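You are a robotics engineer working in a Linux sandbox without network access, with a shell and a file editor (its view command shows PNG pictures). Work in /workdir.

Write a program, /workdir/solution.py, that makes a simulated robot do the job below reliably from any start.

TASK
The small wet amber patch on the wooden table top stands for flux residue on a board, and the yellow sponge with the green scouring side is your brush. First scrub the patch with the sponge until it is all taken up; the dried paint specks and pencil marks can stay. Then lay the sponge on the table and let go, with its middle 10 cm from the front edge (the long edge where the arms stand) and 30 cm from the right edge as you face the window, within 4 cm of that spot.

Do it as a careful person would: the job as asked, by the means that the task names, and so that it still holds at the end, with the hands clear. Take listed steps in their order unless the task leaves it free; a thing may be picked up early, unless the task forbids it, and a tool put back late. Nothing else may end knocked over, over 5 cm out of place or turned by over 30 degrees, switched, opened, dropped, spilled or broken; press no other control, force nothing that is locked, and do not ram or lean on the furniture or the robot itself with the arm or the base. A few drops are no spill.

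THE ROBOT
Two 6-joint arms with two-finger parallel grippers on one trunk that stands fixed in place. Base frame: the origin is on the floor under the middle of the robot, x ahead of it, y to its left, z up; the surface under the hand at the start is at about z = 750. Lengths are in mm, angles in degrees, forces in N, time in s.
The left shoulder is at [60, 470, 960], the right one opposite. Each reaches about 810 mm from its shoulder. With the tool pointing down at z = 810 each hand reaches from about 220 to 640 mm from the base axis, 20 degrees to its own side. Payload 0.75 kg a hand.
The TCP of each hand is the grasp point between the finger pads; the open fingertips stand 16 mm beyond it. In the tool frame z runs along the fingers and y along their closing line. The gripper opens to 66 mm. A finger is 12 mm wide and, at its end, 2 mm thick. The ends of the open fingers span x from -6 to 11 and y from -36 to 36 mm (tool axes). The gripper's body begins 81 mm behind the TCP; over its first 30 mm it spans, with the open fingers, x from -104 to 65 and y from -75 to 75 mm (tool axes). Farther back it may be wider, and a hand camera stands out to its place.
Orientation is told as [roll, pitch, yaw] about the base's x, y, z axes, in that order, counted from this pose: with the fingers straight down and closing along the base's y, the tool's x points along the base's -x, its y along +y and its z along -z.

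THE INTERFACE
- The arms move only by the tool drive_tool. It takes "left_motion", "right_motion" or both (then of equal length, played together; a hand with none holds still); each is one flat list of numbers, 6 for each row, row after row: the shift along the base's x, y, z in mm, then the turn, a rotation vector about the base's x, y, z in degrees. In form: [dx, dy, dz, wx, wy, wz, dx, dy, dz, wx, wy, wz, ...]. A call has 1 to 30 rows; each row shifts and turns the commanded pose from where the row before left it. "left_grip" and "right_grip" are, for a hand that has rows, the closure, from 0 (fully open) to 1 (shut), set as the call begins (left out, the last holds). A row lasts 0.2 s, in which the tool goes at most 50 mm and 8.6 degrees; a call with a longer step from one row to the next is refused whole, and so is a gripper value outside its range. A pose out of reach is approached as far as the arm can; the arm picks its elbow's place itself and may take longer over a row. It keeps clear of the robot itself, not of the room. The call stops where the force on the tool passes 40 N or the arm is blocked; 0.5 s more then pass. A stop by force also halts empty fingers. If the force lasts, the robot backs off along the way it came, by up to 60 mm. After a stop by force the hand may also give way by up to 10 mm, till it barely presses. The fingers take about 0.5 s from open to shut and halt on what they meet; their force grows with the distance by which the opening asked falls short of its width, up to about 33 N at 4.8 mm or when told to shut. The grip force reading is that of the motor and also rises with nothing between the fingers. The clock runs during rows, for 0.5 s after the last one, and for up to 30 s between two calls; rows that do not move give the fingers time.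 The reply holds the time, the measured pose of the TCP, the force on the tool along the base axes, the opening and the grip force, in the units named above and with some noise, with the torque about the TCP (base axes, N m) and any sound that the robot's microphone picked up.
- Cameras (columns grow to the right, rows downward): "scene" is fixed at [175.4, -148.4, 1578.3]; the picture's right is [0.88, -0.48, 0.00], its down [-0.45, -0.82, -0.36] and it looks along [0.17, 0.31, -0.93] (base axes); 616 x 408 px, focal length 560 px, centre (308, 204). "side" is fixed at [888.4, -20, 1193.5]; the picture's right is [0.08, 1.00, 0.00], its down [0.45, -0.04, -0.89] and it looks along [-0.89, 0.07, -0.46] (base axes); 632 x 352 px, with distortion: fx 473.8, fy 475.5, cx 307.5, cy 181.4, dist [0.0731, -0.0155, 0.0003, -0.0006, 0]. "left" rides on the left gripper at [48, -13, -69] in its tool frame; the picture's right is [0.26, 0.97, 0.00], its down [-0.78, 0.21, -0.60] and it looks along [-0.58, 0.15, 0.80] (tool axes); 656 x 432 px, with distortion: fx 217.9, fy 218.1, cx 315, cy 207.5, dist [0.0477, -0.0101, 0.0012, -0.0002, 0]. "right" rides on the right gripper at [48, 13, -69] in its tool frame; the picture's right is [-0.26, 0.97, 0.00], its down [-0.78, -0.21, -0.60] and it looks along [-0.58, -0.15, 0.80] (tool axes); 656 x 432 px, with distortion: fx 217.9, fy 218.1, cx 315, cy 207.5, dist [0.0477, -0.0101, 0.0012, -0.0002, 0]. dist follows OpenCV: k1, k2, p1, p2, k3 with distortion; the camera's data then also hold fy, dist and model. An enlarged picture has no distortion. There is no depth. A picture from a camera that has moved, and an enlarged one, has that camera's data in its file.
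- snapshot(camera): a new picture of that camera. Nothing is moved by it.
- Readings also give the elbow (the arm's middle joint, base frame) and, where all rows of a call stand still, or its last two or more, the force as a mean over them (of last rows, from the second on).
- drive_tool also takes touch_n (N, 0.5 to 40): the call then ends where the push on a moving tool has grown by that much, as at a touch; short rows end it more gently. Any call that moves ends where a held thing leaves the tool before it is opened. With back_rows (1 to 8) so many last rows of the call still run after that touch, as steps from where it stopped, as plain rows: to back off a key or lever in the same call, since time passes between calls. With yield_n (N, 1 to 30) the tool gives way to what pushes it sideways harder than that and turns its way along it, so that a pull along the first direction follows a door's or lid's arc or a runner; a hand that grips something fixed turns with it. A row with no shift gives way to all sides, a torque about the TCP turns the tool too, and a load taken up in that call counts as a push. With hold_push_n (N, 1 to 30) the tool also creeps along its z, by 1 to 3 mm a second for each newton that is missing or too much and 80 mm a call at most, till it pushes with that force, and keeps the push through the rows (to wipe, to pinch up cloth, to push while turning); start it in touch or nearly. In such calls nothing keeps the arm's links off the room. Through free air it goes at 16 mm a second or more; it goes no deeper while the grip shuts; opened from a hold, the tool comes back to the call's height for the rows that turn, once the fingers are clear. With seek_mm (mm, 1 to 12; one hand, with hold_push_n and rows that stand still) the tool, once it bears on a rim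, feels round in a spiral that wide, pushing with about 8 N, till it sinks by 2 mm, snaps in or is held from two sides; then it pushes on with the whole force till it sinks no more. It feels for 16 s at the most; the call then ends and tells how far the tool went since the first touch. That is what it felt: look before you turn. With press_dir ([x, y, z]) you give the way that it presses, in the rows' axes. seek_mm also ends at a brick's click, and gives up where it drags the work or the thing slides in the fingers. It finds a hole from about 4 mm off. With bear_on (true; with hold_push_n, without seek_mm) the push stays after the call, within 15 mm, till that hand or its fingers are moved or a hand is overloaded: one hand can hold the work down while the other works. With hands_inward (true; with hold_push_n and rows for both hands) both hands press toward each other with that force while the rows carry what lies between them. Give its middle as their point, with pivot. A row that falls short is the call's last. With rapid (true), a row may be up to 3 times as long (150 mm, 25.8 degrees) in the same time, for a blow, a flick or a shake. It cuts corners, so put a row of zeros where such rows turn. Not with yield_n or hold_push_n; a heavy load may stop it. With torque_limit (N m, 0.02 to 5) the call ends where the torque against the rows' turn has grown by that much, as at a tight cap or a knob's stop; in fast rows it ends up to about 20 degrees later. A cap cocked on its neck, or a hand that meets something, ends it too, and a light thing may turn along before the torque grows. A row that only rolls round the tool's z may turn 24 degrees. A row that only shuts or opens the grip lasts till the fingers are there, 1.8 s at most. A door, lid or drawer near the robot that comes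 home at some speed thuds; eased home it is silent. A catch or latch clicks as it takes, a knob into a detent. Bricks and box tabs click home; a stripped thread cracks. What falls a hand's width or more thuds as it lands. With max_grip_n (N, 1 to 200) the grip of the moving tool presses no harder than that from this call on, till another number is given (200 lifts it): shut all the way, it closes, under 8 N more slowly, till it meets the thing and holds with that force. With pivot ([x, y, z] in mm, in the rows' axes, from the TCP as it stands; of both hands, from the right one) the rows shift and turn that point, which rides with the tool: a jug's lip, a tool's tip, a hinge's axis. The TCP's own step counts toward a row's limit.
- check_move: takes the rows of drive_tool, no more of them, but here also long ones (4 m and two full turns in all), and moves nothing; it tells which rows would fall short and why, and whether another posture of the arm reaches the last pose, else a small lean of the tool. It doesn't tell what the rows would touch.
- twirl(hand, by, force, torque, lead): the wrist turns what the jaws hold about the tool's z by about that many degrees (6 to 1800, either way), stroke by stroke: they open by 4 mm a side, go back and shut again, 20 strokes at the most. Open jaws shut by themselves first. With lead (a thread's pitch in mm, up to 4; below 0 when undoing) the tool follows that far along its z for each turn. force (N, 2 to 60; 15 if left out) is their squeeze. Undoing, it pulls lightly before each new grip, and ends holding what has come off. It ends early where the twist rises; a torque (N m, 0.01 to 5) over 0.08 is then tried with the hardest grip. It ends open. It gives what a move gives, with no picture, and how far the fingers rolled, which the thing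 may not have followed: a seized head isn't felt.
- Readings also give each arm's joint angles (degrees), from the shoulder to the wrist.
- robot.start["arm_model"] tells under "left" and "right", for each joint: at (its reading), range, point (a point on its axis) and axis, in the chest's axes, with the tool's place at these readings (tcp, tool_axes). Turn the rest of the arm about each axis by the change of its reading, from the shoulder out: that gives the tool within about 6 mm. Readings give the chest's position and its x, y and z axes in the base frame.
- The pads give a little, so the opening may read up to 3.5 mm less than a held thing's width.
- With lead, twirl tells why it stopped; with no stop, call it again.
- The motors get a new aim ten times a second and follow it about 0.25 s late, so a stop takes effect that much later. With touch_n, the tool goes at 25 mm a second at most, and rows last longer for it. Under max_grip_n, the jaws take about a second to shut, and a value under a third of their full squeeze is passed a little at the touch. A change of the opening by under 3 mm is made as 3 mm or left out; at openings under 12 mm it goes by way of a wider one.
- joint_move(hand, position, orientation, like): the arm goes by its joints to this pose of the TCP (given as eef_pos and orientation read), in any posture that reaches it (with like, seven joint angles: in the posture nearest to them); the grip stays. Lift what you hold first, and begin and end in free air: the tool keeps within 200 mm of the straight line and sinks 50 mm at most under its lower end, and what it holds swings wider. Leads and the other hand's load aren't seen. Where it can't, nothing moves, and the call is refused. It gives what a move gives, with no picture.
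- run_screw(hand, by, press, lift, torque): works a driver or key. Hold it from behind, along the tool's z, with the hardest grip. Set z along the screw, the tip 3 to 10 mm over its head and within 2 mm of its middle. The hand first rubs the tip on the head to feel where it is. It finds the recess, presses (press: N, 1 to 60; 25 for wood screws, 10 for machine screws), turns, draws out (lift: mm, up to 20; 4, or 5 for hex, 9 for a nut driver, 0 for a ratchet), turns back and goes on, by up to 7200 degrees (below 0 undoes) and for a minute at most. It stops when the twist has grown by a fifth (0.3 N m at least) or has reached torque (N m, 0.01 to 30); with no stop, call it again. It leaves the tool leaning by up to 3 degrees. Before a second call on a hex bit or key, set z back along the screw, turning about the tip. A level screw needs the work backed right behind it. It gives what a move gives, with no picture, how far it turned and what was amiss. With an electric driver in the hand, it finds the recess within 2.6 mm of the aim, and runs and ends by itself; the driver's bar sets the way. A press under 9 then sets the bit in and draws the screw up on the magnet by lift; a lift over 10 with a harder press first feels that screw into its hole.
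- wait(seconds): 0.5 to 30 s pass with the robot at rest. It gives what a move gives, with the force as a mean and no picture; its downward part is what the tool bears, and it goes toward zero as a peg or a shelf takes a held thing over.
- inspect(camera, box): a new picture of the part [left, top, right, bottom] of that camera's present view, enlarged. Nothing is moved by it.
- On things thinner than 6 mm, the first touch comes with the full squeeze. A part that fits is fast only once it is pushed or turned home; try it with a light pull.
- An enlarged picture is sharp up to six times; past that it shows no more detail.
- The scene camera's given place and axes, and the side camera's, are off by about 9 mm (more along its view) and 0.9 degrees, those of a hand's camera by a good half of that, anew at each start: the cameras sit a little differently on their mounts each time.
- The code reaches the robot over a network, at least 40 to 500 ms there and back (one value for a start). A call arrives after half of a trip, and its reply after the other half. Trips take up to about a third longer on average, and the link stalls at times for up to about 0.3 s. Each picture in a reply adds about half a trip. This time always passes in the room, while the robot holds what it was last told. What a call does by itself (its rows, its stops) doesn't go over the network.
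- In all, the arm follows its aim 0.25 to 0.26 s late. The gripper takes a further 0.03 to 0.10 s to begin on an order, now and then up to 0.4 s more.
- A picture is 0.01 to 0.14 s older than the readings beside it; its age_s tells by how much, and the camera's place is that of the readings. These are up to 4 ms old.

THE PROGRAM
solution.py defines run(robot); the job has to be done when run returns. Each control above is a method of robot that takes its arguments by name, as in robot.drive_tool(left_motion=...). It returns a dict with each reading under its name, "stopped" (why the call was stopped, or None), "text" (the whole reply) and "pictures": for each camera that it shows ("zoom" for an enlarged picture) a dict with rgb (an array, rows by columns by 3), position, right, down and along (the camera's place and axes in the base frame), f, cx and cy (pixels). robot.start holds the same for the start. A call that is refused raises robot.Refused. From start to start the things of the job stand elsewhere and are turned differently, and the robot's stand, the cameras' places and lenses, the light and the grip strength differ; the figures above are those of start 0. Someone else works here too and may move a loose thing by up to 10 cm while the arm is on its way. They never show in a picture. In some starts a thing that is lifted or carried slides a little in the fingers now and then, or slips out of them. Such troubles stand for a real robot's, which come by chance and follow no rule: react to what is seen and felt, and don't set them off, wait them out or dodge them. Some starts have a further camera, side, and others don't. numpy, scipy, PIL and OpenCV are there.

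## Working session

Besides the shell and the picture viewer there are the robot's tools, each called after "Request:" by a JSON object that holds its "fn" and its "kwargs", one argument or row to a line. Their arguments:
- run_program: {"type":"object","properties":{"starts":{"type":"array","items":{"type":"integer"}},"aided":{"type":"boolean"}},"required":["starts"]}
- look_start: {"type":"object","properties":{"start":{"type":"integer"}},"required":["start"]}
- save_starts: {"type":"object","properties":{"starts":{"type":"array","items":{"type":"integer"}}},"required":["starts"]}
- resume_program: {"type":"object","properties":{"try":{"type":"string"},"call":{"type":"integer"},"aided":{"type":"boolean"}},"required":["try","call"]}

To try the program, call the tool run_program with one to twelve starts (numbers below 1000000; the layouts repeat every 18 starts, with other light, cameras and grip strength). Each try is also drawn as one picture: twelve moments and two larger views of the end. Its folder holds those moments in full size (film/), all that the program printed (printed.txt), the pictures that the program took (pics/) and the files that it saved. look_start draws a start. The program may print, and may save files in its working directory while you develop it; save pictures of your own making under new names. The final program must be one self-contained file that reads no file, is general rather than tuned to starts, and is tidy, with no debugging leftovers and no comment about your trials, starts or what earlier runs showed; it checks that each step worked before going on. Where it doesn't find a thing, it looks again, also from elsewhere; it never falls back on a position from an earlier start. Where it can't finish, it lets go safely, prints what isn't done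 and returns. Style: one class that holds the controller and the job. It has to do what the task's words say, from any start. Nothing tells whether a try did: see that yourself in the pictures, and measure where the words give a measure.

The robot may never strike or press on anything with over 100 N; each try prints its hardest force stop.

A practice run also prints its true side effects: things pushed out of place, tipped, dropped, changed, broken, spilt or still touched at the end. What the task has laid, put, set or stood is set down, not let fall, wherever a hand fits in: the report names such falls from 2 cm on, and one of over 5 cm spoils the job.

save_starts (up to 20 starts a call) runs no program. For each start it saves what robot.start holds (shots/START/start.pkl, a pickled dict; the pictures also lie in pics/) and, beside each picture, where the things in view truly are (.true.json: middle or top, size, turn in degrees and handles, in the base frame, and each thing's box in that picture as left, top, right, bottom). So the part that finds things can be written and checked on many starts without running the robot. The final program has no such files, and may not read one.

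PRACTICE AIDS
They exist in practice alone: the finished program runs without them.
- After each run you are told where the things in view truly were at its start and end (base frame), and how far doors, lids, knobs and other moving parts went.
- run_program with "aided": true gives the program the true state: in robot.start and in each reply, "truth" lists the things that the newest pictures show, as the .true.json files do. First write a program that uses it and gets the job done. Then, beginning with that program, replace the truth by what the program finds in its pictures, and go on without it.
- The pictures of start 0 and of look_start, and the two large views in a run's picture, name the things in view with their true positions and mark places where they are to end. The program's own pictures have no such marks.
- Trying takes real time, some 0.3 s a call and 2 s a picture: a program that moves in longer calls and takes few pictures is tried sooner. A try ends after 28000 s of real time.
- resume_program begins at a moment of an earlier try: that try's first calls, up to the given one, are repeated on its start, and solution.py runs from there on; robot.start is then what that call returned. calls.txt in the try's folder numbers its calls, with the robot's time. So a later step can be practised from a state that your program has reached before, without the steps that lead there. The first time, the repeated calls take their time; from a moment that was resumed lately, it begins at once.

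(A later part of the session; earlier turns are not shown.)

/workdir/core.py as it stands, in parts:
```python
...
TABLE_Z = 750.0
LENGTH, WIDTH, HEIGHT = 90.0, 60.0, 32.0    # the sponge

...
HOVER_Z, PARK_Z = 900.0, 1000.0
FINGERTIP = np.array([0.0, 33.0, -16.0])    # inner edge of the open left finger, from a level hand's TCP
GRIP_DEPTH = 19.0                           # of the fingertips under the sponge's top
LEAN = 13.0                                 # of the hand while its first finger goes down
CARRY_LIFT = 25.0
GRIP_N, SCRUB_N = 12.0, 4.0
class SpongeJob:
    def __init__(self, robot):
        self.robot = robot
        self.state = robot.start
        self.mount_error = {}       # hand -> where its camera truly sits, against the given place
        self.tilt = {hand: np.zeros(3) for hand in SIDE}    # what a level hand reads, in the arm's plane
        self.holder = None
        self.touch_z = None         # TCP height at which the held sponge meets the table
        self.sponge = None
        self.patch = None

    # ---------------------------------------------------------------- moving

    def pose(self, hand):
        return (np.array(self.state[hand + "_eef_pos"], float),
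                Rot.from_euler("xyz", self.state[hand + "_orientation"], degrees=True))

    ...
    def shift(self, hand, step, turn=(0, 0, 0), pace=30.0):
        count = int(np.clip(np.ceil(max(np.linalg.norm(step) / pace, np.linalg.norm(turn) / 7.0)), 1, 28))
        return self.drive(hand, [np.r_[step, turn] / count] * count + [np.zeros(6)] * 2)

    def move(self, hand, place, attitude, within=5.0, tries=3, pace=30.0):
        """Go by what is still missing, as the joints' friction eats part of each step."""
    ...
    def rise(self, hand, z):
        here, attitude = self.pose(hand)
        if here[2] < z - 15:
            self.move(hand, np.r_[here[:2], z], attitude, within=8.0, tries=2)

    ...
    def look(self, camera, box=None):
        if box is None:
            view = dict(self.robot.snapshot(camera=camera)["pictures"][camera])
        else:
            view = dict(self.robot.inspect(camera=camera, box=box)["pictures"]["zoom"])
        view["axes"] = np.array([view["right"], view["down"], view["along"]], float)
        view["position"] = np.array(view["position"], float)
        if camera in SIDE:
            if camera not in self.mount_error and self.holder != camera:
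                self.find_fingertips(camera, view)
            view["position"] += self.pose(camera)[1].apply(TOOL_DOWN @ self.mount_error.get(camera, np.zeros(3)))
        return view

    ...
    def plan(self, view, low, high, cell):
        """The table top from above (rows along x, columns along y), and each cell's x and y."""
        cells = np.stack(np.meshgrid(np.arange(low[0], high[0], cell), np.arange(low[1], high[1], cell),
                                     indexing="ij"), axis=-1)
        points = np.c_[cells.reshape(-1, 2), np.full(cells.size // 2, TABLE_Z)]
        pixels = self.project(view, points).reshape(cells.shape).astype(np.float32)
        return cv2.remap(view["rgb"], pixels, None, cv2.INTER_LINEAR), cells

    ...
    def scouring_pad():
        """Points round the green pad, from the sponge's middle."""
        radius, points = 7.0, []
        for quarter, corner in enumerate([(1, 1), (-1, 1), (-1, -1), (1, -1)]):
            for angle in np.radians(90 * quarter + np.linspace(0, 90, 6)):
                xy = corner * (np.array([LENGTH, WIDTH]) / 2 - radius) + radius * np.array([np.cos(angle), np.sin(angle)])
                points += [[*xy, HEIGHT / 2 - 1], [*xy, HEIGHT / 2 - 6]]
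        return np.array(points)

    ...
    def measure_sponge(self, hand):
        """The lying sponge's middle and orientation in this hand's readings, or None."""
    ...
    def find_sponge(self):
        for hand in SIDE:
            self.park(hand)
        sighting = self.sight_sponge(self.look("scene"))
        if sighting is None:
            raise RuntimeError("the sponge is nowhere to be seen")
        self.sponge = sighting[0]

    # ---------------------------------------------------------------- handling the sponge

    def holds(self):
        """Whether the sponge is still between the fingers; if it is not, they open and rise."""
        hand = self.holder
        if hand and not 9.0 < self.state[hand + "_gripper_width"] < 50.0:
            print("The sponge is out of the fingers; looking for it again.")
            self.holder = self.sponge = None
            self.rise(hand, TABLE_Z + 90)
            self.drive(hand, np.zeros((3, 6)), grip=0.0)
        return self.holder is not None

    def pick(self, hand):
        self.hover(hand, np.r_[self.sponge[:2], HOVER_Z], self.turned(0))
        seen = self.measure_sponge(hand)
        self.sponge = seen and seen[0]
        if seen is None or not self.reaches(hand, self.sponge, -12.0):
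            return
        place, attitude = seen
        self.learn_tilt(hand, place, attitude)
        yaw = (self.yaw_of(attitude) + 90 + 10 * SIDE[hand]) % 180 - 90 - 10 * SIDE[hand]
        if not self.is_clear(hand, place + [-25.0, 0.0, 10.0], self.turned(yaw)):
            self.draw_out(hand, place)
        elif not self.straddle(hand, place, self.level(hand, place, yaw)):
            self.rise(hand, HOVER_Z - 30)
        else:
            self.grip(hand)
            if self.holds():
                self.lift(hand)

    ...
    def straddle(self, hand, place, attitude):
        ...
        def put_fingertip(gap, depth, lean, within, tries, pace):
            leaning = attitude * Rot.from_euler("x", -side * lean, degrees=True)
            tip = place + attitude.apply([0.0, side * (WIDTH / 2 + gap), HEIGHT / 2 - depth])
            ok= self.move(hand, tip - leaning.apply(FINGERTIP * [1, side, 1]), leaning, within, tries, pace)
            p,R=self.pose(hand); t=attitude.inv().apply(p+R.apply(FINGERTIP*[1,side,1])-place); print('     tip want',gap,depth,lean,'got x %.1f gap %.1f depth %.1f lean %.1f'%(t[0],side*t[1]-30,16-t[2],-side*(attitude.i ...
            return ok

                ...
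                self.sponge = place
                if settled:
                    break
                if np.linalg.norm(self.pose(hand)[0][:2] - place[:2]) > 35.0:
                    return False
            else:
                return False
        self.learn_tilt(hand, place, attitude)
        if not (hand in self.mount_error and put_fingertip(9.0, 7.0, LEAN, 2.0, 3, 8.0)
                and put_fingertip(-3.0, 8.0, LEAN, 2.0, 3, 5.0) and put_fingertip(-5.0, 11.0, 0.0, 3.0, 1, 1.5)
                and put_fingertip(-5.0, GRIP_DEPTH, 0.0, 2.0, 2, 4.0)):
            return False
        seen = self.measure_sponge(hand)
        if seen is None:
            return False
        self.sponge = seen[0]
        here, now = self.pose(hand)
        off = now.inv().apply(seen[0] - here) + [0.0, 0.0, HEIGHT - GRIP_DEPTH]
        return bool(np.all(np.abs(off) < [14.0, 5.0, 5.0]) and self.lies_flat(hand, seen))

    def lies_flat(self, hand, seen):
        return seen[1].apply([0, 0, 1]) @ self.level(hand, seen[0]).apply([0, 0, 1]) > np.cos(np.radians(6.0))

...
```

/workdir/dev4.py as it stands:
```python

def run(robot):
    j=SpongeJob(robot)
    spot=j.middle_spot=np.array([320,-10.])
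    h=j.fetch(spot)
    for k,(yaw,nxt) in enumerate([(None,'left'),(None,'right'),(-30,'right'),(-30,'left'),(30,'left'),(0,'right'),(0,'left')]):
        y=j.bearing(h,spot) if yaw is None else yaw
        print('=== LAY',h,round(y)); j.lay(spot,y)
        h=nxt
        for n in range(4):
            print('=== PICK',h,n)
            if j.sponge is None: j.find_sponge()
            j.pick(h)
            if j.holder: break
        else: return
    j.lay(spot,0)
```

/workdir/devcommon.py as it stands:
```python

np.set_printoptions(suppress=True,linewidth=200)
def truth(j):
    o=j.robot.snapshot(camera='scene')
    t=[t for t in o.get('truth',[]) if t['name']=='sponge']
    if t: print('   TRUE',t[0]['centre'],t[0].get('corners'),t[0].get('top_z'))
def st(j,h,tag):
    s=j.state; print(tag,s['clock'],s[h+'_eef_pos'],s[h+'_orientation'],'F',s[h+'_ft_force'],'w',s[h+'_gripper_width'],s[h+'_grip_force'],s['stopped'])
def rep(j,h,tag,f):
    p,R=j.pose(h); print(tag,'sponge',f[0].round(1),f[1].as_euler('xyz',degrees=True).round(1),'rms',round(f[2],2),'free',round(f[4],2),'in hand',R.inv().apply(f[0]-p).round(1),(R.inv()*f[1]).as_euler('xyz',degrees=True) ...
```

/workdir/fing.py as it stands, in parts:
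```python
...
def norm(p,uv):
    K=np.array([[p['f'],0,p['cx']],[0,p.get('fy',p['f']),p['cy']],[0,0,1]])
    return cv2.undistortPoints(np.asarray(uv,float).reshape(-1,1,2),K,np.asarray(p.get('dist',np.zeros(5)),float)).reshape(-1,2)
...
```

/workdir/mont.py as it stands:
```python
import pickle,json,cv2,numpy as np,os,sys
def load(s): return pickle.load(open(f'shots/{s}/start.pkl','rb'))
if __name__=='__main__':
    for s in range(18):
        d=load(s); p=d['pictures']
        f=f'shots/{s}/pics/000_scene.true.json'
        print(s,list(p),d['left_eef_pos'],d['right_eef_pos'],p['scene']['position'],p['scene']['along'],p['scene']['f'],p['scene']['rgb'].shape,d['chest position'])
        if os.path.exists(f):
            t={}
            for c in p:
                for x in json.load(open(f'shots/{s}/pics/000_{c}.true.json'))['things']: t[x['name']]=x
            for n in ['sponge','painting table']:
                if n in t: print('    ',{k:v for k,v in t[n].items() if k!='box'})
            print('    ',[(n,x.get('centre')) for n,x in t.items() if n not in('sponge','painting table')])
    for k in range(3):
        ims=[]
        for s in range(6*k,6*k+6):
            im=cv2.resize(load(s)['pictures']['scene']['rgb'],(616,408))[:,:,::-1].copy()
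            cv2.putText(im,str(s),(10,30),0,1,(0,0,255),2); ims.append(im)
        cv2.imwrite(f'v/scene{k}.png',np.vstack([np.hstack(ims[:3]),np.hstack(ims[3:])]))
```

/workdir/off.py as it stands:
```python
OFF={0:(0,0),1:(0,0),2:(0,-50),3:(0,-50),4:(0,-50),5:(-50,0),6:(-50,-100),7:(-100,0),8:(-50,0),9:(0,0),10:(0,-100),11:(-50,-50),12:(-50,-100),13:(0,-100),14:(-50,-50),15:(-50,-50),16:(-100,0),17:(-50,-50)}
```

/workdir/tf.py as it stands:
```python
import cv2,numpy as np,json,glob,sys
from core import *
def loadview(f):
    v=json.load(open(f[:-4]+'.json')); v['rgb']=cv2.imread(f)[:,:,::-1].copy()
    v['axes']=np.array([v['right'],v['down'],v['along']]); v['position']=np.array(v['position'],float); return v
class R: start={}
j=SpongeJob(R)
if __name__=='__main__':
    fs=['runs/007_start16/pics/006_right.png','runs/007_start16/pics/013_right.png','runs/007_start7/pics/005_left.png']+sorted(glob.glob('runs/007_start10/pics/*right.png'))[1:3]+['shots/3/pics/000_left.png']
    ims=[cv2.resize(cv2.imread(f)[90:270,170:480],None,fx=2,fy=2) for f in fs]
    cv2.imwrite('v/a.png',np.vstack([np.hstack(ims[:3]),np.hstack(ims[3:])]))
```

View /workdir/v/a.png

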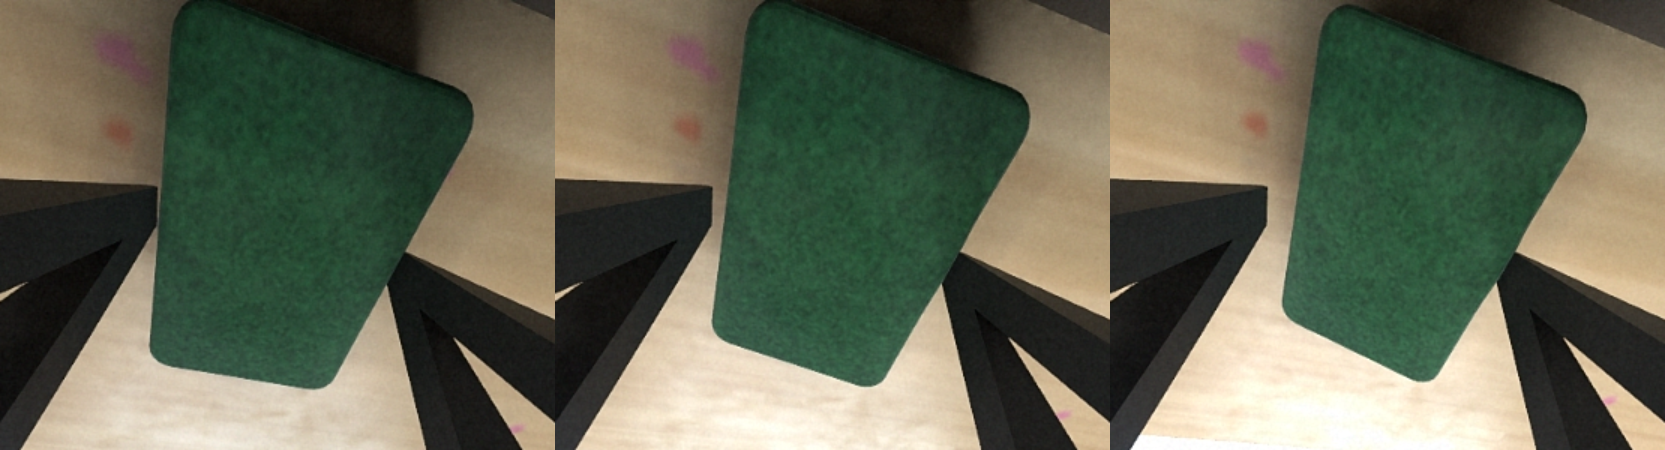

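```bash
cd /workdir; python3 - <<'E'
s=open('core.py').read()
def sub(a,b,new):
    global s
    i=s.index(a); k=s.index(b,i); s=s[:i]+new+s[k:]
s=s.replace('90.0, 60.0, 32.0 ','93.5, 63.5, 32.0 ').replace('radius, points = 7.0, []','radius, points = 7.6, []')
s=s.replace('GRIP_DEPTH = 19.0','GRIP_DEPTH = 21.0').replace('LEAN = 13.0','LEAN = 15.0').replace('CARRY_LIFT = 25.0','CARRY_LIFT = 22.0')
s=s.replace('''        if not (hand in self.mount_error and put_fingertip(9.0, 7.0, LEAN, 2.0, 3, 8.0)
                and put_fingertip(-3.0, 8.0, LEAN, 2.0, 3, 5.0) and put_fingertip(-5.0, 11.0, 0.0, 3.0, 1, 1.5)
                and put_fingertip(-5.0, GRIP_DEPTH, 0.0, 2.0, 2, 4.0)):
            return False
''','''        if not (hand in self.mount_error and put_fingertip(9.0, 11.0, LEAN, 1.5, 4, 8.0)
                and put_fingertip(-3.0, 11.0, LEAN, 2.0, 3, 5.0) and put_fingertip(-4.0, 11.0, 0.0, 3.0, 1, 1.5)):
            return False
        here, now = self.pose(hand)
        down = attitude.apply([0.0, 0.0, 1.0])
        if not self.move(hand, here + down * (HEIGHT - GRIP_DEPTH - (here - place) @ down), now, 1.5, 2, 4.0):
            return False
''').replace('-side*(attitude.inv()*R)','-side*(attitude.inv()*R)').replace('side*t[1]-30','side*t[1]-WIDTH/2')
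s=s.replace('''        seen = self.measure_sponge(hand)
        self.rise(hand, HOVER_Z - 30)
''','''        seen = self.measure_sponge(hand)
        if seen and not self.lies_flat(hand, seen):
            print('HOOKED') #DEV
            toward_raised_edge = -seen[1].apply([0.0, 0.0, 1.0]) * [1, 1, 0]
            self.shift(hand, 25.0 * toward_raised_edge / np.linalg.norm(toward_raised_edge), pace=6.0)
            self.measure_sponge(hand) #DEV
        self.rise(hand, HOVER_Z - 30)
''')
s=s.replace('9.0 < self.state[hand + "_gripper_width"] < 50.0','20.0 < self.state[hand + "_gripper_width"] < 58.0')
open('core.py','w').write(s)
d=open('dev4.py').read()
d=d.replace("    j=SpongeJob(robot)\n","    global GRIP_N\n    j=SpongeJob(robot)\n    if 'side' not in robot.start['pictures'] or robot.start['right_eef_pos'][0]%1<0.5: GRIP_N=7.0\n    print('GRIP',GRIP_N)\n").replace('[320,-10.]','[310,-30.]')
open('dev4.py','w').write(d)
import mont
for s in range(18):
    d=mont.load(s); print(s,'side' in d['pictures'],d['right_eef_pos'][0],end=' | ')
E
cat core.py devcommon.py dev4.py > solution.py; python3 -c "import solution"
```

```text
0 True 326.6 | 1 True 386.3 | 2 True 373.0 | 3 True 330.1 | 4 True 412.5 | 5 True 334.3 | 6 True 427.9 | 7 True 351.1 | 8 True 404.7 | 9 True 383.6 | 10 True 367.7 | 11 True 363.0 | 12 True 355.1 | 13 True 353.8 | 14 True 430.0 | 15 True 332.0 | 16 True 338.0 | 17 True 427.4 | 
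```

Request:
{"fn": "run_program", "kwargs": {
  "starts": [10,2]
}}

```text
start 10: the program ran to its end; ended at 326 s after 229 calls; force stops 0; side effects: sponge was let fall 2 cm into its place; picture: runs/009_start10/film.png
truly, at the start (base frame, mm): sponge middle [410.0, -230.0, 766.0]; painting table top [650.0, 300.0, 750.0], turned -90.0 degrees; shape worksheet middle [625.0, -200.0, 750.0], its own corners [[515.0, -55.0, 750.0], [525.0, -352.0, 750.0], [735.0, -345.0, 750.0], [725.0, -48.0, 750.0]], 100% lying open; fine brush middle [601.0, 65.0, 759.0], turned 0.0 degrees; round brush middle [601.0, 87.0, 760.0], turned 0.0 degrees; thick brush middle [601.0, 43.0, 761.0], turned 0.0 degrees
truly, at the end (base frame, mm): sponge middle [314.0, -60.0, 766.0]; thick brush middle [601.0, 43.0, 761.0], turned 0.0 degrees; fine brush middle [601.0, 65.0, 759.0], turned 0.0 degrees; round brush middle [601.0, 87.0, 760.0], turned 0.0 degrees; shape worksheet middle [625.0, -200.0, 750.0], its own corners [[515.0, -55.0, 750.0], [525.0, -352.0, 750.0], [735.0, -345.0, 750.0], [725.0, -48.0, 750.0]], 100% lying open; brush rest middle [645.0, 65.0, 758.0], turned -90.0 degrees
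left 249.8 sponge [333.6  -1.3 767. ] [ -0.3  -1.9 -28.1] rms 0.17 in hand [ -1.4   4.5 -59. ] [15.8  0.3 -0.1]
     tip want 9.0 11.0 15.0 got x -0.9 gap 10.2 depth 12.2 lean 14.8 
     tip want -3.0 11.0 15.0 got x 0.0 gap -2.8 depth 10.2 lean 15.3 
     tip want -4.0 11.0 0.0 got x 0.4 gap -5.3 depth 9.5 lean 0.2 
   left 261.6 sponge [328.   -6.6 770. ] [  6.2  -2.1 -27.4] rms 0.32 in hand [-3.   0.1 -7.2] [6.8 0.  1. ]
=== PICK left 1
   left 266.8 sponge [332.   -5.8 766. ] [ -2.3  -2.6 -31.2] rms 0.18 in hand [  -0.7    0.6 -138.5] [ -3.5  -1.7 -31.1]
     tip want 9.0 -60.0 0.0 got x -2.6 gap 7.8 depth -58.4 lean 0.9 
   left 269.1 sponge [331.1  -3.3 767.1] [ -0.8  -1.9 -31.3] rms 0.19 in hand [  1.9  -3.8 -89.6] [ 2.4 -0.4 -0.3]
     tip want 9.0 -14.0 15.0 got x -1.8 gap 9.6 depth -14.5 lean 15.3 
   left 270.9 sponge [331.6  -0.1 766.9] [ -0.2  -1.8 -30.9] rms 0.18 in hand [  0.1   4.1 -55.6] [15.9  0.2  0. ]
     tip want 9.0 11.0 15.0 got x -0.8 gap 9.6 depth 12.8 lean 14.9 
     tip want -3.0 11.0 15.0 got x 0.5 gap -2.7 depth 11.2 lean 15.1 
     tip want -4.0 11.0 0.0 got x -0.3 gap -5.1 depth 10.2 lean -0.1 
   left 281.4 sponge [327.   -4.  767.2] [ -1.2  -2.1 -31.1] rms 0.36 in hand [ -1.7   0.9 -11.7] [-1.2 -0.3 -0. ]
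gripped 288.8 [328.0, -6.4, 778.5] [-0.1, -2.0, -31.1] F [-1.9, 2.3, 4.1] w 33.1 9.3 None
=== LAY left 30
carried 296.9 [309.6, -30.2, 800.1] [-1.8, -0.7, 30.1] F [1.4, -3.5, 5.5] w 29.9 9.4 None
down 300.9 [310.0, -29.3, 780.2] [-1.9, -0.6, 30.2] F [-1.2, 4.0, 6.3] w 30.2 10.1 None
slack 309.3 [309.6, -28.3, 783.4] [-1.8, -0.8, 30.3] F [8.0, -13.4, -5.3] w 30.2 9.9 None
   left 311.3 sponge [308.4 -29.3 767.4] [-3.3  0.  30.2] rms 0.29 in hand [ -1.6   0.3 -15.7] [-1.4  0.9 -0.1]
   left 313.3 sponge [308.5 -29.4 773.3] [-7.8  5.6 26. ] rms 0.31 in hand [ -1.5  -1.8 -32.9] [-6.5  6.5 -4.2]
HOOKED
   left 315.5 sponge [311.6 -71.7 768.2] [-3.  -0.1 26.9] rms 0.23 in hand [ -4.8 -11.1 -62.1] [ 0.7  0.8 -3.5]
=== PICK left 0
   left 320.3 sponge [315.1 -73.8 767.8] [-1.8 -0.2 27.2] rms 0.23 in hand [  10.3  -40.4 -134.4] [-2.3 -2.  27.3]
=== PICK left 1
   left 322.4 sponge [315.1 -76.4 767. ] [-2.3  0.4 27.3] rms 0.18 in hand [  -1.8   -6.7 -155.7] [-0.  -0.4 27.6]
=== PICK left 2
   left 324.1 sponge [315.  -76.5 767.2] [-2.3  0.3 27.3] rms 0.18 in hand [  -0.6   -6.6 -148.9] [-0.3 -0.4 27.6]
=== PICK left 3
   left 325.9 sponge [314.7 -75.3 766.9] [-2.5  0.1 27.3] rms 0.18 in hand [   1.1   -8.1 -137.6] [-1.4 -0.6 27.6]

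start 2: the program crashed; ended at 178 s after 121 calls; force stops 0; side effects: sponge is still touched; picture: runs/009_start2/film.png
truly, at the start (base frame, mm): sponge middle [349.0, -73.0, 766.0]; painting table top [650.0, 350.0, 750.0], turned -90.0 degrees; round brush middle [602.0, 137.0, 760.0], turned 0.0 degrees; fine brush middle [602.0, 115.0, 759.0], turned 0.0 degrees; thick brush middle [601.0, 93.0, 761.0], turned 0.0 degrees; jar cap middle [569.0, 374.0, 783.0], turned -55.0 degrees; shape worksheet middle [625.0, -150.0, 750.0], its own corners [[515.0, -5.0, 750.0], [525.0, -302.0, 750.0], [735.0, -295.0, 750.0], [725.0, 2.0, 750.0]], 100% lying open; brush rest middle [645.0, 115.0, 758.0], turned -90.0 degrees; paint jar middle [569.0, 374.0, 768.0], turned -55.0 degrees; jar cap middle [622.0, 356.0, 783.0], turned 147.0 degrees; paint jar middle [622.0, 356.0, 768.0], turned 147.0 degrees; letter worksheet middle [637.0, 359.0, 750.0], its own corners [[532.0, 507.0, 750.0], [532.0, 210.0, 750.0], [742.0, 210.0, 750.0], [742.0, 507.0, 750.0]], 100% lying open; paint jar middle [654.0, 435.0, 768.0], turned -90.0 degrees
truly, at the end (base frame, mm): sponge middle [304.0, -389.0, 1004.0]; letter worksheet middle [637.0, 359.0, 750.0], its own corners [[532.0, 507.0, 750.0], [532.0, 210.0, 750.0], [742.0, 210.0, 750.0], [742.0, 507.0, 750.0]], 100% lying open
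, -31.5, 782.1] [-4.7, -2.6, -63.6] F [1.4, -2.7, -3.9] w 49.6 4.4 None
   left 107.4 sponge [308.6 -32.1 770.2] [ -3.9  -1.  -64.4] rms 0.37 in hand [ -0.9  -0.2 -12.5] [ 0.7  1.8 -0.7]
   left 109.5 sponge [307.7 -32.8 770.2] [ -3.7  -0.8 -64.4] rms 0.25 in hand [  2.3   0.2 -29.8] [ 1.1  1.1 -0.6]
=== PICK right 0
   right 117.8 sponge [324.  -34.8 763.8] [  1.8  -4.3 -66.2] rms 0.14 in hand [  12.     1.  -132.9] [  1.1  -3.5 -66.2]
     tip want 9.0 -60.0 0.0 got x 0.4 gap 8.5 depth -61.4 lean 0.3 
   right 121.2 sponge [321.5 -31.1 765.6] [  2.2  -2.7 -65.7] rms 0.18 in hand [ -5.3   6.2 -91.4] [0.2 2.2 0.1]
     tip want 9.0 -14.0 15.0 got x -0.8 gap 8.8 depth -14.1 lean 15.0 
   right 124.4 sponge [315.5 -24.9 766.9] [  2.4  -2.4 -64.6] rms 0.16 in hand [ -7.1  -3.9 -53. ] [-14.7   0.6   0.7]
     tip want 9.0 -14.0 15.0 got x 1.2 gap 9.8 depth -12.9 lean 14.7 
   right 125.9 sponge [315.5 -24.4 767.2] [  2.5  -2.2 -64.5] rms 0.15 in hand [ -1.9   0.2 -54.2] [-14.6   0.5   0. ]
     tip want 9.0 11.0 15.0 got x -0.6 gap 6.9 depth 9.9 lean 15.2 
     tip want -3.0 11.0 15.0 got x -0.4 gap -2.8 depth 9.7 lean 15.4 
     tip want -4.0 11.0 0.0 got x -1.9 gap -4.4 depth 10.7 lean -0.0 
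   right 138.9 sponge [320.6 -25.1 764.9] [  3.9  -2.8 -69.5] rms 0.8 in hand [  4.3  -1.4 -13.1] [ 1.4 -0.9 -4.8]
gripped 144.6 [319.7, -20.2, 776.1] [2.3, -2.1, -64.5] F [-0.7, 1.4, 4.6] w 48.3 5.3 None
=== LAY right -30
carried 149.1 [310.6, -26.9, 802.6] [1.0, -1.4, -30.1] F [10.0, 19.4, -5.1] w 48.3 4.3 None
down 154.8 [311.4, -28.5, 777.2] [1.5, -3.3, -30.3] F [-1.3, -3.5, 7.3] w 48.3 4.6 None
slack 163.4 [311.3, -27.6, 782.1] [1.6, -3.3, -30.3] F [7.1, 14.1, -6.6] w 48.3 4.0 None
   right 165.4 sponge [315.5 -30.3 767.6] [  7.9  -3.8 -34.7] rms 0.45 in hand [  4.1  -0.3 -15.2] [ 6.1 -0.6 -4.3]
   right 167.7 sponge [313.3 -32.5 790.5] [  5.6   6.5 -36.8] rms 0.44 in hand [  2.6  -0.9 -17.2] [ 4.1  9.8 -6.5]
HOOKED
=== PICK right 0
=== PICK right 1
Traceback (most recent call last):
  File "solution.py", line 476, in run
    if j.sponge is None: j.find_sponge()
                         ~~~~~~~~~~~~~^^
  File "solution.py", line 275, in find_sponge
    raise RuntimeError("the sponge is nowhere to be seen")
RuntimeError: the sponge is nowhere to be seen
```

```bash
cd /workdir; cat > brief.py <<'E'
import sys,re
for f in sys.argv[1:]:
    print('#####',f); L=open(f).read().split('\n')
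    for i,l in enumerate(L):
        if 'tip want' in l:
            if re.search(r'want -',l): print('   ',l[9:].strip())
            continue
        if ' sponge [' in l and 'in hand' in l:
            z=float(re.search(r'in hand \[([^\]]*)\]',l).group(1).split()[2])
            if z<-48: continue
            print('    ',l[l.index('rms'):]); continue
        m=re.match(r'(\w+) ([\d.]+) \[.*?, ([\d.]+)\] \[.*\] F .* w (.*)',l)
        print(f'{m[1]} z {m[3]} w {m[4][:70]}' if m else l[:150])
E
python3 brief.py runs/009_start10/printed.txt | grep -v want; python3 brief.py runs/009_start2/printed.txt | grep -v want
```

```text
##### runs/009_start10/printed.txt
GRIP 12.0
  fingertips right [-5.4 -6.5  4.5] 0.27
     rms 0.27 in hand [  0.2  -0.2 -12.9] [-0.2  0.2 -2.5]
gripped z 777.9 w 32.4 9.7 None
=== LAY right 60
carried z 800.1 w 28.8 8.9 None
down z 780.1 w 29.2 10.8 None
slack z 784.2 w 28.8 9.5 None
     rms 0.3 in hand [  0.5  -0.2 -19.7] [-0.2  0.3 -0.6]
     rms 0.25 in hand [  2.4  -0.2 -43.5] [-0.4  0.2 -0.6]
=== PICK left 0
  fingertips left [-0.5  2.7 -4.1] 0.19
     rms 0.39 in hand [  3.    1.7 -13.6] [-2.2 -0.7  1.5]
gripped z 782.1 w 31.3 9.8 None
=== LAY left -63
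carried z 802.2 w 28.1 10.1 None
down z 784.3 w 28.1 10.2 None
slack z 788.0 w 28.1 10.2 None
     rms 0.35 in hand [  3.6   0.2 -21. ] [0.9 1.3 0. ]
     rms 0.21 in hand [  5.4  -2.7 -43.7] [ 1.   0.8 -0.5]
=== PICK right 0
     rms 0.36 in hand [  1.7  -0.5 -13.4] [ 0.3 -0.4  0.7]
gripped z 778.7 w 31.7 9.9 None
=== LAY right -30
carried z 804.7 w 28.8 10.2 None
down z 780.2 w 29.2 10.1 None
slack z 782.8 w 28.8 9.9 None
     rms 0.24 in hand [  2.5  -0.4 -18.4] [ 0.3 -0.5  0.2]
     rms 0.29 in hand [  2.    3.9 -35.7] [10.7  1.4  0.6]
HOOKED
     rms 0.43 in hand [  3.    9.1 -42. ] [23.7  3.5  4.7]
=== PICK right 0
     rms 0.25 in hand [  0.5  -0.2 -13.7] [ 0.  -0.7 -2. ]
gripped z 778.9 w 31.0 9.9 None
=== LAY right -30
carried z 803.4 w 28.4 9.7 None
down z 781.1 w 28.4 10.8 None
slack z 784.9 w 28.4 9.9 None
     rms 0.27 in hand [ -0.4  -0.1 -20.7] [-0.1 -0.4  0.3]
     rms 0.33 in hand [ -0.3   5.3 -37.2] [13.3  2.9  2.6]
HOOKED
     rms 0.46 in hand [  0.4   6.9 -39.5] [18.4  4.   5.3]
=== PICK left 0
     rms 0.32 in hand [-3.   0.1 -7.2] [6.8 0.  1. ]
=== PICK left 1
     rms 0.36 in hand [ -1.7   0.9 -11.7] [-1.2 -0.3 -0. ]
gripped z 778.5 w 33.1 9.3 None
=== LAY left 30
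carried z 800.1 w 29.9 9.4 None
down z 780.2 w 30.2 10.1 None
slack z 783.4 w 30.2 9.9 None
     rms 0.29 in hand [ -1.6   0.3 -15.7] [-1.4  0.9 -0.1]
     rms 0.31 in hand [ -1.5  -1.8 -32.9] [-6.5  6.5 -4.2]
HOOKED
=== PICK left 0
=== PICK left 1
=== PICK left 2
=== PICK left 3

##### runs/009_start2/printed.txt
GRIP 7.0
  fingertips right [ 8.1 -2.9 -6. ] 0.17
     rms 0.29 in hand [ 3.3 -0.8 -7.7] [-0.1 -1.3 -2.1]
gripped z 771.8 w 51.2 4.8 None
=== LAY right 60
carried z 795.7 w 51.0 4.4 None
down z 769.5 w 51.2 4.9 None
slack z 773.1 w 51.0 3.6 None
     rms 0.36 in hand [  1.9  -0.2 -10.2] [-0.8 -0.6 -1.9]
     rms 0.25 in hand [  3.4  -1.5 -33.9] [-1.  -0.7 -2.1]
=== PICK left 0
  fingertips left [-3.2 -0.8  3.6] 0.42
     rms 0.29 in hand [  0.1   0.8 -11.5] [-0.2  0.   0.5]
gripped z 780.7 w 51.0 4.6 None
=== LAY left -63
carried z 799.7 w 49.6 4.6 None
down z 779.4 w 49.6 4.8 None
slack z 782.1 w 49.6 4.4 None
     rms 0.37 in hand [ -0.9  -0.2 -12.5] [ 0.7  1.8 -0.7]
     rms 0.25 in hand [  2.3   0.2 -29.8] [ 1.1  1.1 -0.6]
=== PICK right 0
     rms 0.8 in hand [  4.3  -1.4 -13.1] [ 1.4 -0.9 -4.8]
gripped z 776.1 w 48.3 5.3 None
=== LAY right -30
carried z 802.6 w 48.3 4.3 None
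down z 777.2 w 48.3 4.6 None
slack z 782.1 w 48.3 4.0 None
     rms 0.45 in hand [  4.1  -0.3 -15.2] [ 6.1 -0.6 -4.3]
     rms 0.44 in hand [  2.6  -0.9 -17.2] [ 4.1  9.8 -6.5]
HOOKED
=== PICK right 0
=== PICK right 1
Traceback (most recent call last):
  File "solution.py", line 476, in run
    if j.sponge is None: j.find_sponge()
                         ~~~~~~~~~~~~~^^
  File "solution.py", line 275, in find_sponge
    raise RuntimeError("the sponge is nowhere to be seen")
RuntimeError: the sponge is nowhere to be seen
```

Request:
{"fn": "save_starts", "kwargs": {
  "starts": [108,109,110,111,112,113,114,115,116,117,118,119,120,121,122,123,124,125,126,127]
}}

```text
shots/108: start.pkl, 
shots/109: start.pkl, pics/000_scene.true.json, pics/000_right.true.json, pics/000_left.true.json, pics/000_side.true.json
shots/110: start.pkl, pics/000_scene.true.json, pics/000_right.true.json, pics/000_left.true.json, pics/000_side.true.json
shots/111: start.pkl, pics/000_scene.true.json, pics/000_right.true.json, pics/000_left.true.json, pics/000_side.true.json
shots/112: start.pkl, pics/000_scene.true.json, pics/000_right.true.json, pics/000_left.true.json, pics/000_side.true.json
shots/113: start.pkl, pics/000_scene.true.json, pics/000_right.true.json, pics/000_left.true.json, pics/000_side.true.json
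shots/114: start.pkl, pics/000_scene.true.json, pics/000_right.true.json, pics/000_left.true.json, pics/000_side.true.json
shots/115: start.pkl, pics/000_scene.true.json, pics/000_right.true.json, pics/000_left.true.json, pics/000_side.true.json
shots/116: start.pkl, pics/000_scene.true.json, pics/000_right.true.json, pics/000_left.true.json, pics/000_side.true.json
shots/117: start.pkl, pics/000_scene.true.json, pics/000_right.true.json, pics/000_left.true.json, pics/000_side.true.json
shots/118: start.pkl, pics/000_scene.true.json, pics/000_right.true.json, pics/000_left.true.json, pics/000_side.true.json
shots/119: start.pkl, pics/000_scene.true.json, pics/000_right.true.json, pics/000_left.true.json, pics/000_side.true.json
shots/120: start.pkl, pics/000_scene.true.json, pics/000_right.true.json, pics/000_left.true.json, pics/000_side.true.json
shots/121: start.pkl, pics/000_scene.true.json, pics/000_right.true.json, pics/000_left.true.json, pics/000_side.true.json
shots/122: start.pkl, pics/000_scene.true.json, pics/000_right.true.json, pics/000_left.true.json, pics/000_side.true.json
shots/123: start.pkl, pics/000_scene.true.json, pics/000_right.true.json, pics/000_left.true.json, pics/000_side.true.json
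shots/124: start.pkl, pics/000_scene.true.json, pics/000_right.true.json, pics/000_left.true.json, pics/000_side.true.json
shots/125: start.pkl, pics/000_scene.true.json, pics/000_right.true.json, pics/000_left.true.json, pics/000_side.true.json
shots/126: start.pkl, pics/000_scene.true.json, pics/000_right.true.json, pics/000_left.true.json, pics/000_side.true.json
shots/127: start.pkl, pics/000_scene.true.json, pics/000_right.true.json, pics/000_left.true.json, pics/000_side.true.json
```

Request:
{"fn": "save_starts", "kwargs": {
  "starts": [128,129,130,131,132,133,134,135,136,137,138,139,140,141,142,143]
}}

```text
shots/128: start.pkl, pics/000_scene.true.json, pics/000_right.true.json, pics/000_left.true.json, pics/000_side.true.json
shots/129: start.pkl, pics/000_scene.true.json, pics/000_right.true.json, pics/000_left.true.json, pics/000_side.true.json
shots/130: start.pkl, pics/000_scene.true.json, pics/000_right.true.json, pics/000_left.true.json, pics/000_side.true.json
shots/131: start.pkl, pics/000_scene.true.json, pics/000_right.true.json, pics/000_left.true.json, pics/000_side.true.json
shots/132: start.pkl, pics/000_scene.true.json, pics/000_right.true.json, pics/000_left.true.json, pics/000_side.true.json
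shots/133: start.pkl, pics/000_scene.true.json, pics/000_right.true.json, pics/000_left.true.json, pics/000_side.true.json
shots/134: start.pkl, pics/000_scene.true.json, pics/000_right.true.json, pics/000_left.true.json, pics/000_side.true.json
shots/135: start.pkl, pics/000_scene.true.json, pics/000_right.true.json, pics/000_left.true.json, pics/000_side.true.json
shots/136: start.pkl, pics/000_scene.true.json, pics/000_right.true.json, pics/000_left.true.json, pics/000_side.true.json
shots/137: start.pkl, pics/000_scene.true.json, pics/000_right.true.json, pics/000_left.true.json, pics/000_side.true.json
shots/138: start.pkl, pics/000_scene.true.json, pics/000_right.true.json, pics/000_left.true.json, pics/000_side.true.json
shots/139: start.pkl, pics/000_scene.true.json, pics/000_right.true.json, pics/000_left.true.json, pics/000_side.true.json
shots/140: start.pkl, pics/000_scene.true.json, pics/000_right.true.json, pics/000_left.true.json, pics/000_side.true.json
shots/141: start.pkl, pics/000_scene.true.json, pics/000_right.true.json, pics/000_left.true.json, pics/000_side.true.json
shots/142: start.pkl, pics/000_scene.true.json, pics/000_right.true.json, pics/000_left.true.json, pics/000_side.true.json
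shots/143: start.pkl, pics/000_scene.true.json, pics/000_right.true.json, pics/000_left.true.json, pics/000_side.true.json
```

```bash
cd /workdir; cat > tp.py <<'E'
from tf import *
import mont
from off import OFF
def V(p):
    v=dict(p); v['axes']=np.array([v['right'],v['down'],v['along']],float); v['position']=np.array(v['position'],float); return v
if __name__=='__main__':
    ims=[]
    for s in list(range(18))+list(range(108,144)):
        d=mont.load(s); v=V(d['pictures']['scene']); c=np.array([417,146.])+OFF[s%18]
        im,cells=j.plan(v,c-90,c+90,1.0); im=im[::-1,::-1,::-1].copy(); cv2.putText(im,str(s),(3,14),0,.5,(255,0,0),1); ims.append(im)
        if 'side' not in d['pictures']: print(s,'no side',end=';')
    cv2.imwrite('v/a.png',np.vstack([np.hstack(ims[i:i+9]) for i in range(0,54,9)]))
E
python3 tp.py
```

```text
(no output)
```

View /workdir/v/a.png

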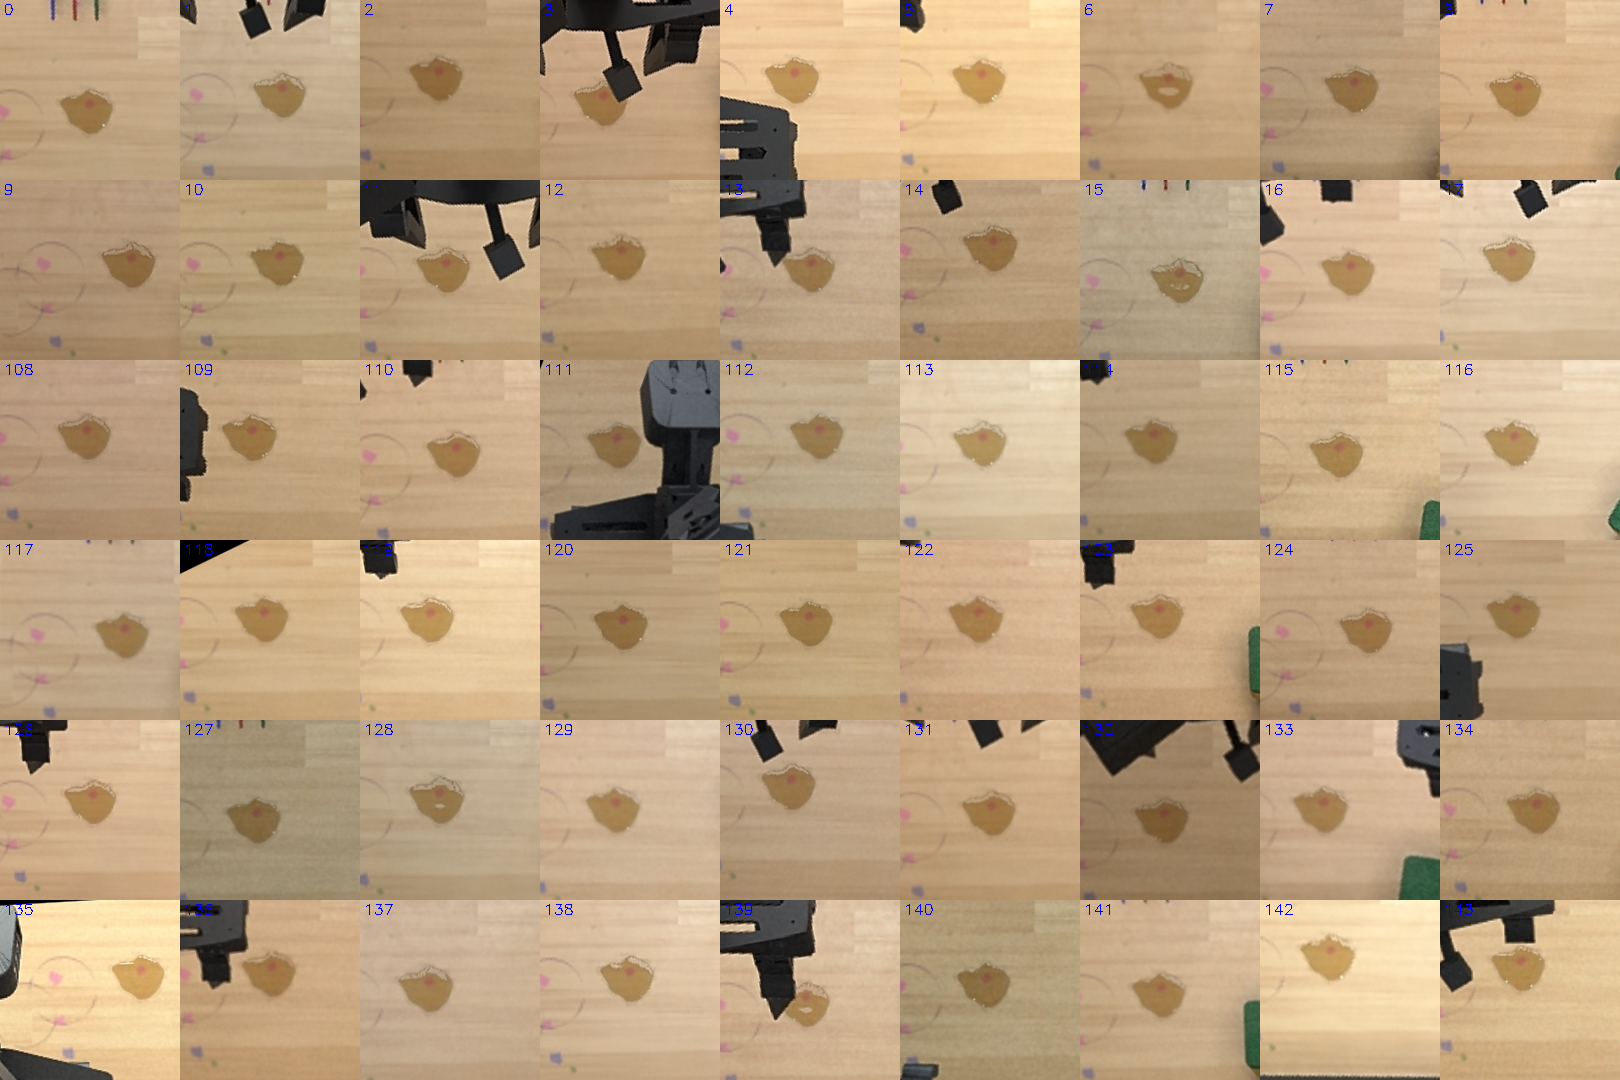

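```bash
cd /workdir; python3 - <<'E'
s=open('core.py').read()
new='''    # ---------------------------------------------------------------- seeing the patch

    def amber(self, view, low, high, cell):
        """Where the table top is amber against the wood round it, where it is plain wood, and the cells."""
        top, cells = self.plan(view, low, high, cell)
        red, green, blue = cv2.split(np.log(cv2.GaussianBlur(top.astype(np.float32), (0, 0), 1.0) + 4))
        colour = np.dstack([green - blue, red - green, red])
        wood = (red - blue > 0.15) & (red - green > 0.0) & (red > np.log(50))
        if not wood.any():
            return wood, wood, cells
        usual = np.median(colour[wood], axis=0)
        wood &= np.all(np.abs(colour - usual) < [0.14, 0.14, 0.7], axis=2)
        spread = 18.0 / cell
        weight = cv2.GaussianBlur(wood.astype(np.float32), (0, 0), spread)[..., None]
        around = cv2.GaussianBlur(colour * wood[..., None], (0, 0), spread) / (weight + 1e-6)
        yellower, redder, lighter = cv2.split(colour - around)
        amber = ((yellower > 0.13) & (yellower < 0.6) & (redder > -0.02) & (redder < 0.06 + 0.6 * yellower)
                 & (lighter < 0.03) & (lighter > -0.55))
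        return amber, wood & ~amber, cells

    def sight_patch(self, view, low, high):
        """The middle of the amber area that lies on open wood and has a patch's size, or None."""
        cell = 1.5
        amber, wood, cells = self.amber(view, low, high, cell)
        amber = cv2.morphologyEx(amber.astype(np.uint8), cv2.MORPH_OPEN, np.ones((3, 3), np.uint8))
        amber = cv2.morphologyEx(amber, cv2.MORPH_CLOSE, np.ones((7, 7), np.uint8))
        count, labels, stats, _ = cv2.connectedComponentsWithStats(amber)
        found = []
        for label in range(1, count):
            area = stats[label, cv2.CC_STAT_AREA] * cell ** 2
            if not (150 < area < 3500 and stats[label, 2:4].max() * cell < 90):
                continue
            blob = (labels == label).astype(np.uint8)
            ring = cv2.dilate(blob, np.ones((19, 19), np.uint8)) > cv2.dilate(blob, np.ones((7, 7), np.uint8))
            self.dbg.append((cells[blob>0].mean(0).round(),area,round(wood[ring].mean(),2))) #DEV
            if wood[ring].mean() > 0.7:
                found.append((area, cells[blob > 0]))
        if not found:
            return None
        spots = max(found, key=lambda entry: entry[0])[1]
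        return (spots.min(0) + spots.max(0)) / 2

'''
s=s.replace("    # ---------------------------------------------------------------- handling the sponge\n",new+"    # ---------------------------------------------------------------- handling the sponge\n")
s=s.replace("        self.patch = None\n","        self.patch = None\n        self.dbg=[] #DEV\n")
open('core.py','w').write(s)
E
cat > tp2.py <<'E'
from tp import *
import time
for cam in ('scene','left','side'):
  res=[]
  for s in list(range(18))+list(range(108,144)):
    d=mont.load(s); v=V(d['pictures'][cam]); c=np.array([417,146.])+OFF[s%18]; j.dbg=[]
    p=j.sight_patch(v,(180,-350),(640,450))
    oth=[(tuple(a.astype(int)),int(b),float(w)) for a,b,w in j.dbg if np.linalg.norm(a-c)>60 and w>0.55]
    own=[(int(b),float(w)) for a,b,w in j.dbg if np.linalg.norm(a-c)<=60]
    if p is None or np.linalg.norm(p-c)>55 or oth: print(cam,s,None if p is None else (p-c).round(),own,[(tuple(map(int,a)),b,w) for a,b,w in oth])
    else: res.append(max(own))
  res=np.array(res); print(cam,len(res),res.min(0),np.median(res,0),res.max(0))
E
python3 tp2.py; ls runs/005_start8/pics runs/006_start8/pics | grep -E "zoom.png|scene.png|:"| tr '\n' ' '
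```

```text
scene 3 [-18.  29.] [(1039, 0.86)] [((379, -22), 576, 0.61)]
scene 11 [-3.  6.] [(1172, 1.0)] [((303, -82), 576, 0.57)]
scene 12 [10. 10.] [(1266, 1.0)] [((364, -174), 573, 0.62)]
scene 14 [19. -1.] [(1271, 1.0)] [((412, -103), 589, 0.58)]
scene 113 [ 2. 10.] [(1098, 1.0)] [((319, -135), 524, 0.59)]
scene 122 [ 9. 14.] [(1374, 1.0)] [((369, -133), 582, 0.66)]
scene 124 [ -4. -17.] [(1174, 1.0)] [((322, -109), 677, 0.56)]
scene 128 [ 4. 13.] [(1107, 1.0)] [((310, -93), 389, 0.59)]
scene 129 [-2. 17.] [(1305, 1.0)] [((399, -81), 837, 0.58)]
scene 130 [20. 20.] [(1271, 1.0)] [((395, -62), 391, 0.59)]
scene 138 [9. 3.] [(1287, 1.0)] [((357, -186), 513, 0.57)]
scene 139 [-20.   3.] [(891, 0.79)] [((360, -99), 654, 0.57)]
scene 142 [30. 22.] [(1325, 1.0)] [((323, -120), 576, 0.66)]
scene 41 [9.99e+02 9.00e-01] [1.278e+03 1.000e+00] [1.426e+03 1.000e+00]
left 3 [-6. -7.] [(1206, 1.0)] [((391, -59), 762, 0.63)]
left 4 [14.  5.] [(1134, 1.0)] [((392, -81), 807, 0.62)]
left 7 None [] []
left 9 [  8. -68.] [] [((425, 76), 1541, 0.85)]
left 13 [-2. 11.] [(1064, 1.0)] [((376, -94), 1044, 0.59)]
left 15 None [] []
left 108 None [(758, 0.61)] []
left 111 [-2. -6.] [(1113, 1.0)] [((401, -66), 1019, 0.64)]
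left 112 [11.  6.] [(1176, 1.0)] [((388, -78), 843, 0.62)]
left 116 None [] []
left 117 [-15. -72.] [] [((403, 72), 1093, 1.0)]
left 120 [10. -2.] [(1156, 1.0)] [((368, -182), 729, 0.62)]
left 122 [-27.  22.] [(1109, 1.0)] [((379, -71), 1179, 0.6)]
left 123 [ 4. -4.] [(1320, 1.0)] [((325, -11), 630, 0.58)]
left 129 [ -5. -10.] [(1125, 1.0)] [((391, -64), 834, 0.63)]
left 133 None [] []
left 134 None [(774, 0.61)] []
left 135 [ -8. -80.] [] [((410, 65), 1208, 1.0)]
left 140 [-33.  29.] [(1152, 1.0)] [((376, -65), 1397, 0.6)]
left 35 [8.66e+02 7.20e-01] [1.257e+03 1.000e+00] [1.419e+03 1.000e+00]
side 2 None [(697, 0.6)] []
side 3 [ 4. -8.] [(1176, 1.0)] [((404, -88), 1982, 0.56)]
side 5 None [(1320, 0.7)] []
side 8 None [(699, 0.6)] []
side 10 [ 0. 11.] [(1269, 0.82)] [((405, -181), 292, 0.6)]
side 12 [-14.  32.] [(994, 0.99)] [((365, -217), 641, 0.56)]
side 13 None [(166, 0.56)] [((406, -83), 603, 0.64)]
side 15 [ 7. -4.] [(1415, 1.0)] [((326, -22), 2313, 0.65)]
side 109 [-16.  27.] [(1539, 1.0)] [((356, -121), 1476, 0.56)]
side 112 None [(1282, 0.69)] [((391, -65), 265, 0.59)]
side 113 [-16.   0.] [(1417, 1.0)] [((342, -134), 483, 0.56)]
side 118 [-15.   2.] [(1500, 1.0)] [((403, -200), 472, 0.61)]
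side 119 None [] [((348, -57), 690, 0.63)]
side 123 None [(434, 0.59)] []
side 127 None [(812, 0.61)] []
side 128 None [(1269, 0.68)] []
side 130 None [(1035, 0.67)] [((379, -77), 627, 0.57)]
side 135 [ 13. -43.] [(1221, 0.7)] [((348, 5), 1194, 0.58)]
side 137 None [(290, 0.56)] [((337, -42), 672, 0.58)]
side 143 None [(1057, 0.66)] [((343, -151), 1401, 0.58)]
side 34 [265.     0.78] [1.3585e+03 1.0000e+00] [1.5e+03 1.0e+00]
runs/005_start8/pics: 000_scene.png 004_scene.png 061_scene.png 062_zoom.png 078_scene.png 079_zoom.png 094_scene.png 095_zoom.png runs/006_start8/pics: 032_scene.png 039_scene.png 044_scene.png 052_scene.png 062_scene.png 063_zoom.png 070_scene.png 078_scene.png 087_scene.png 088_zoom.png 094_scene.png 096_scene.png 098_scene.png 102_scene.png 105_scene.png 108_scene.png 111_scene.png 114_scene.png 
```

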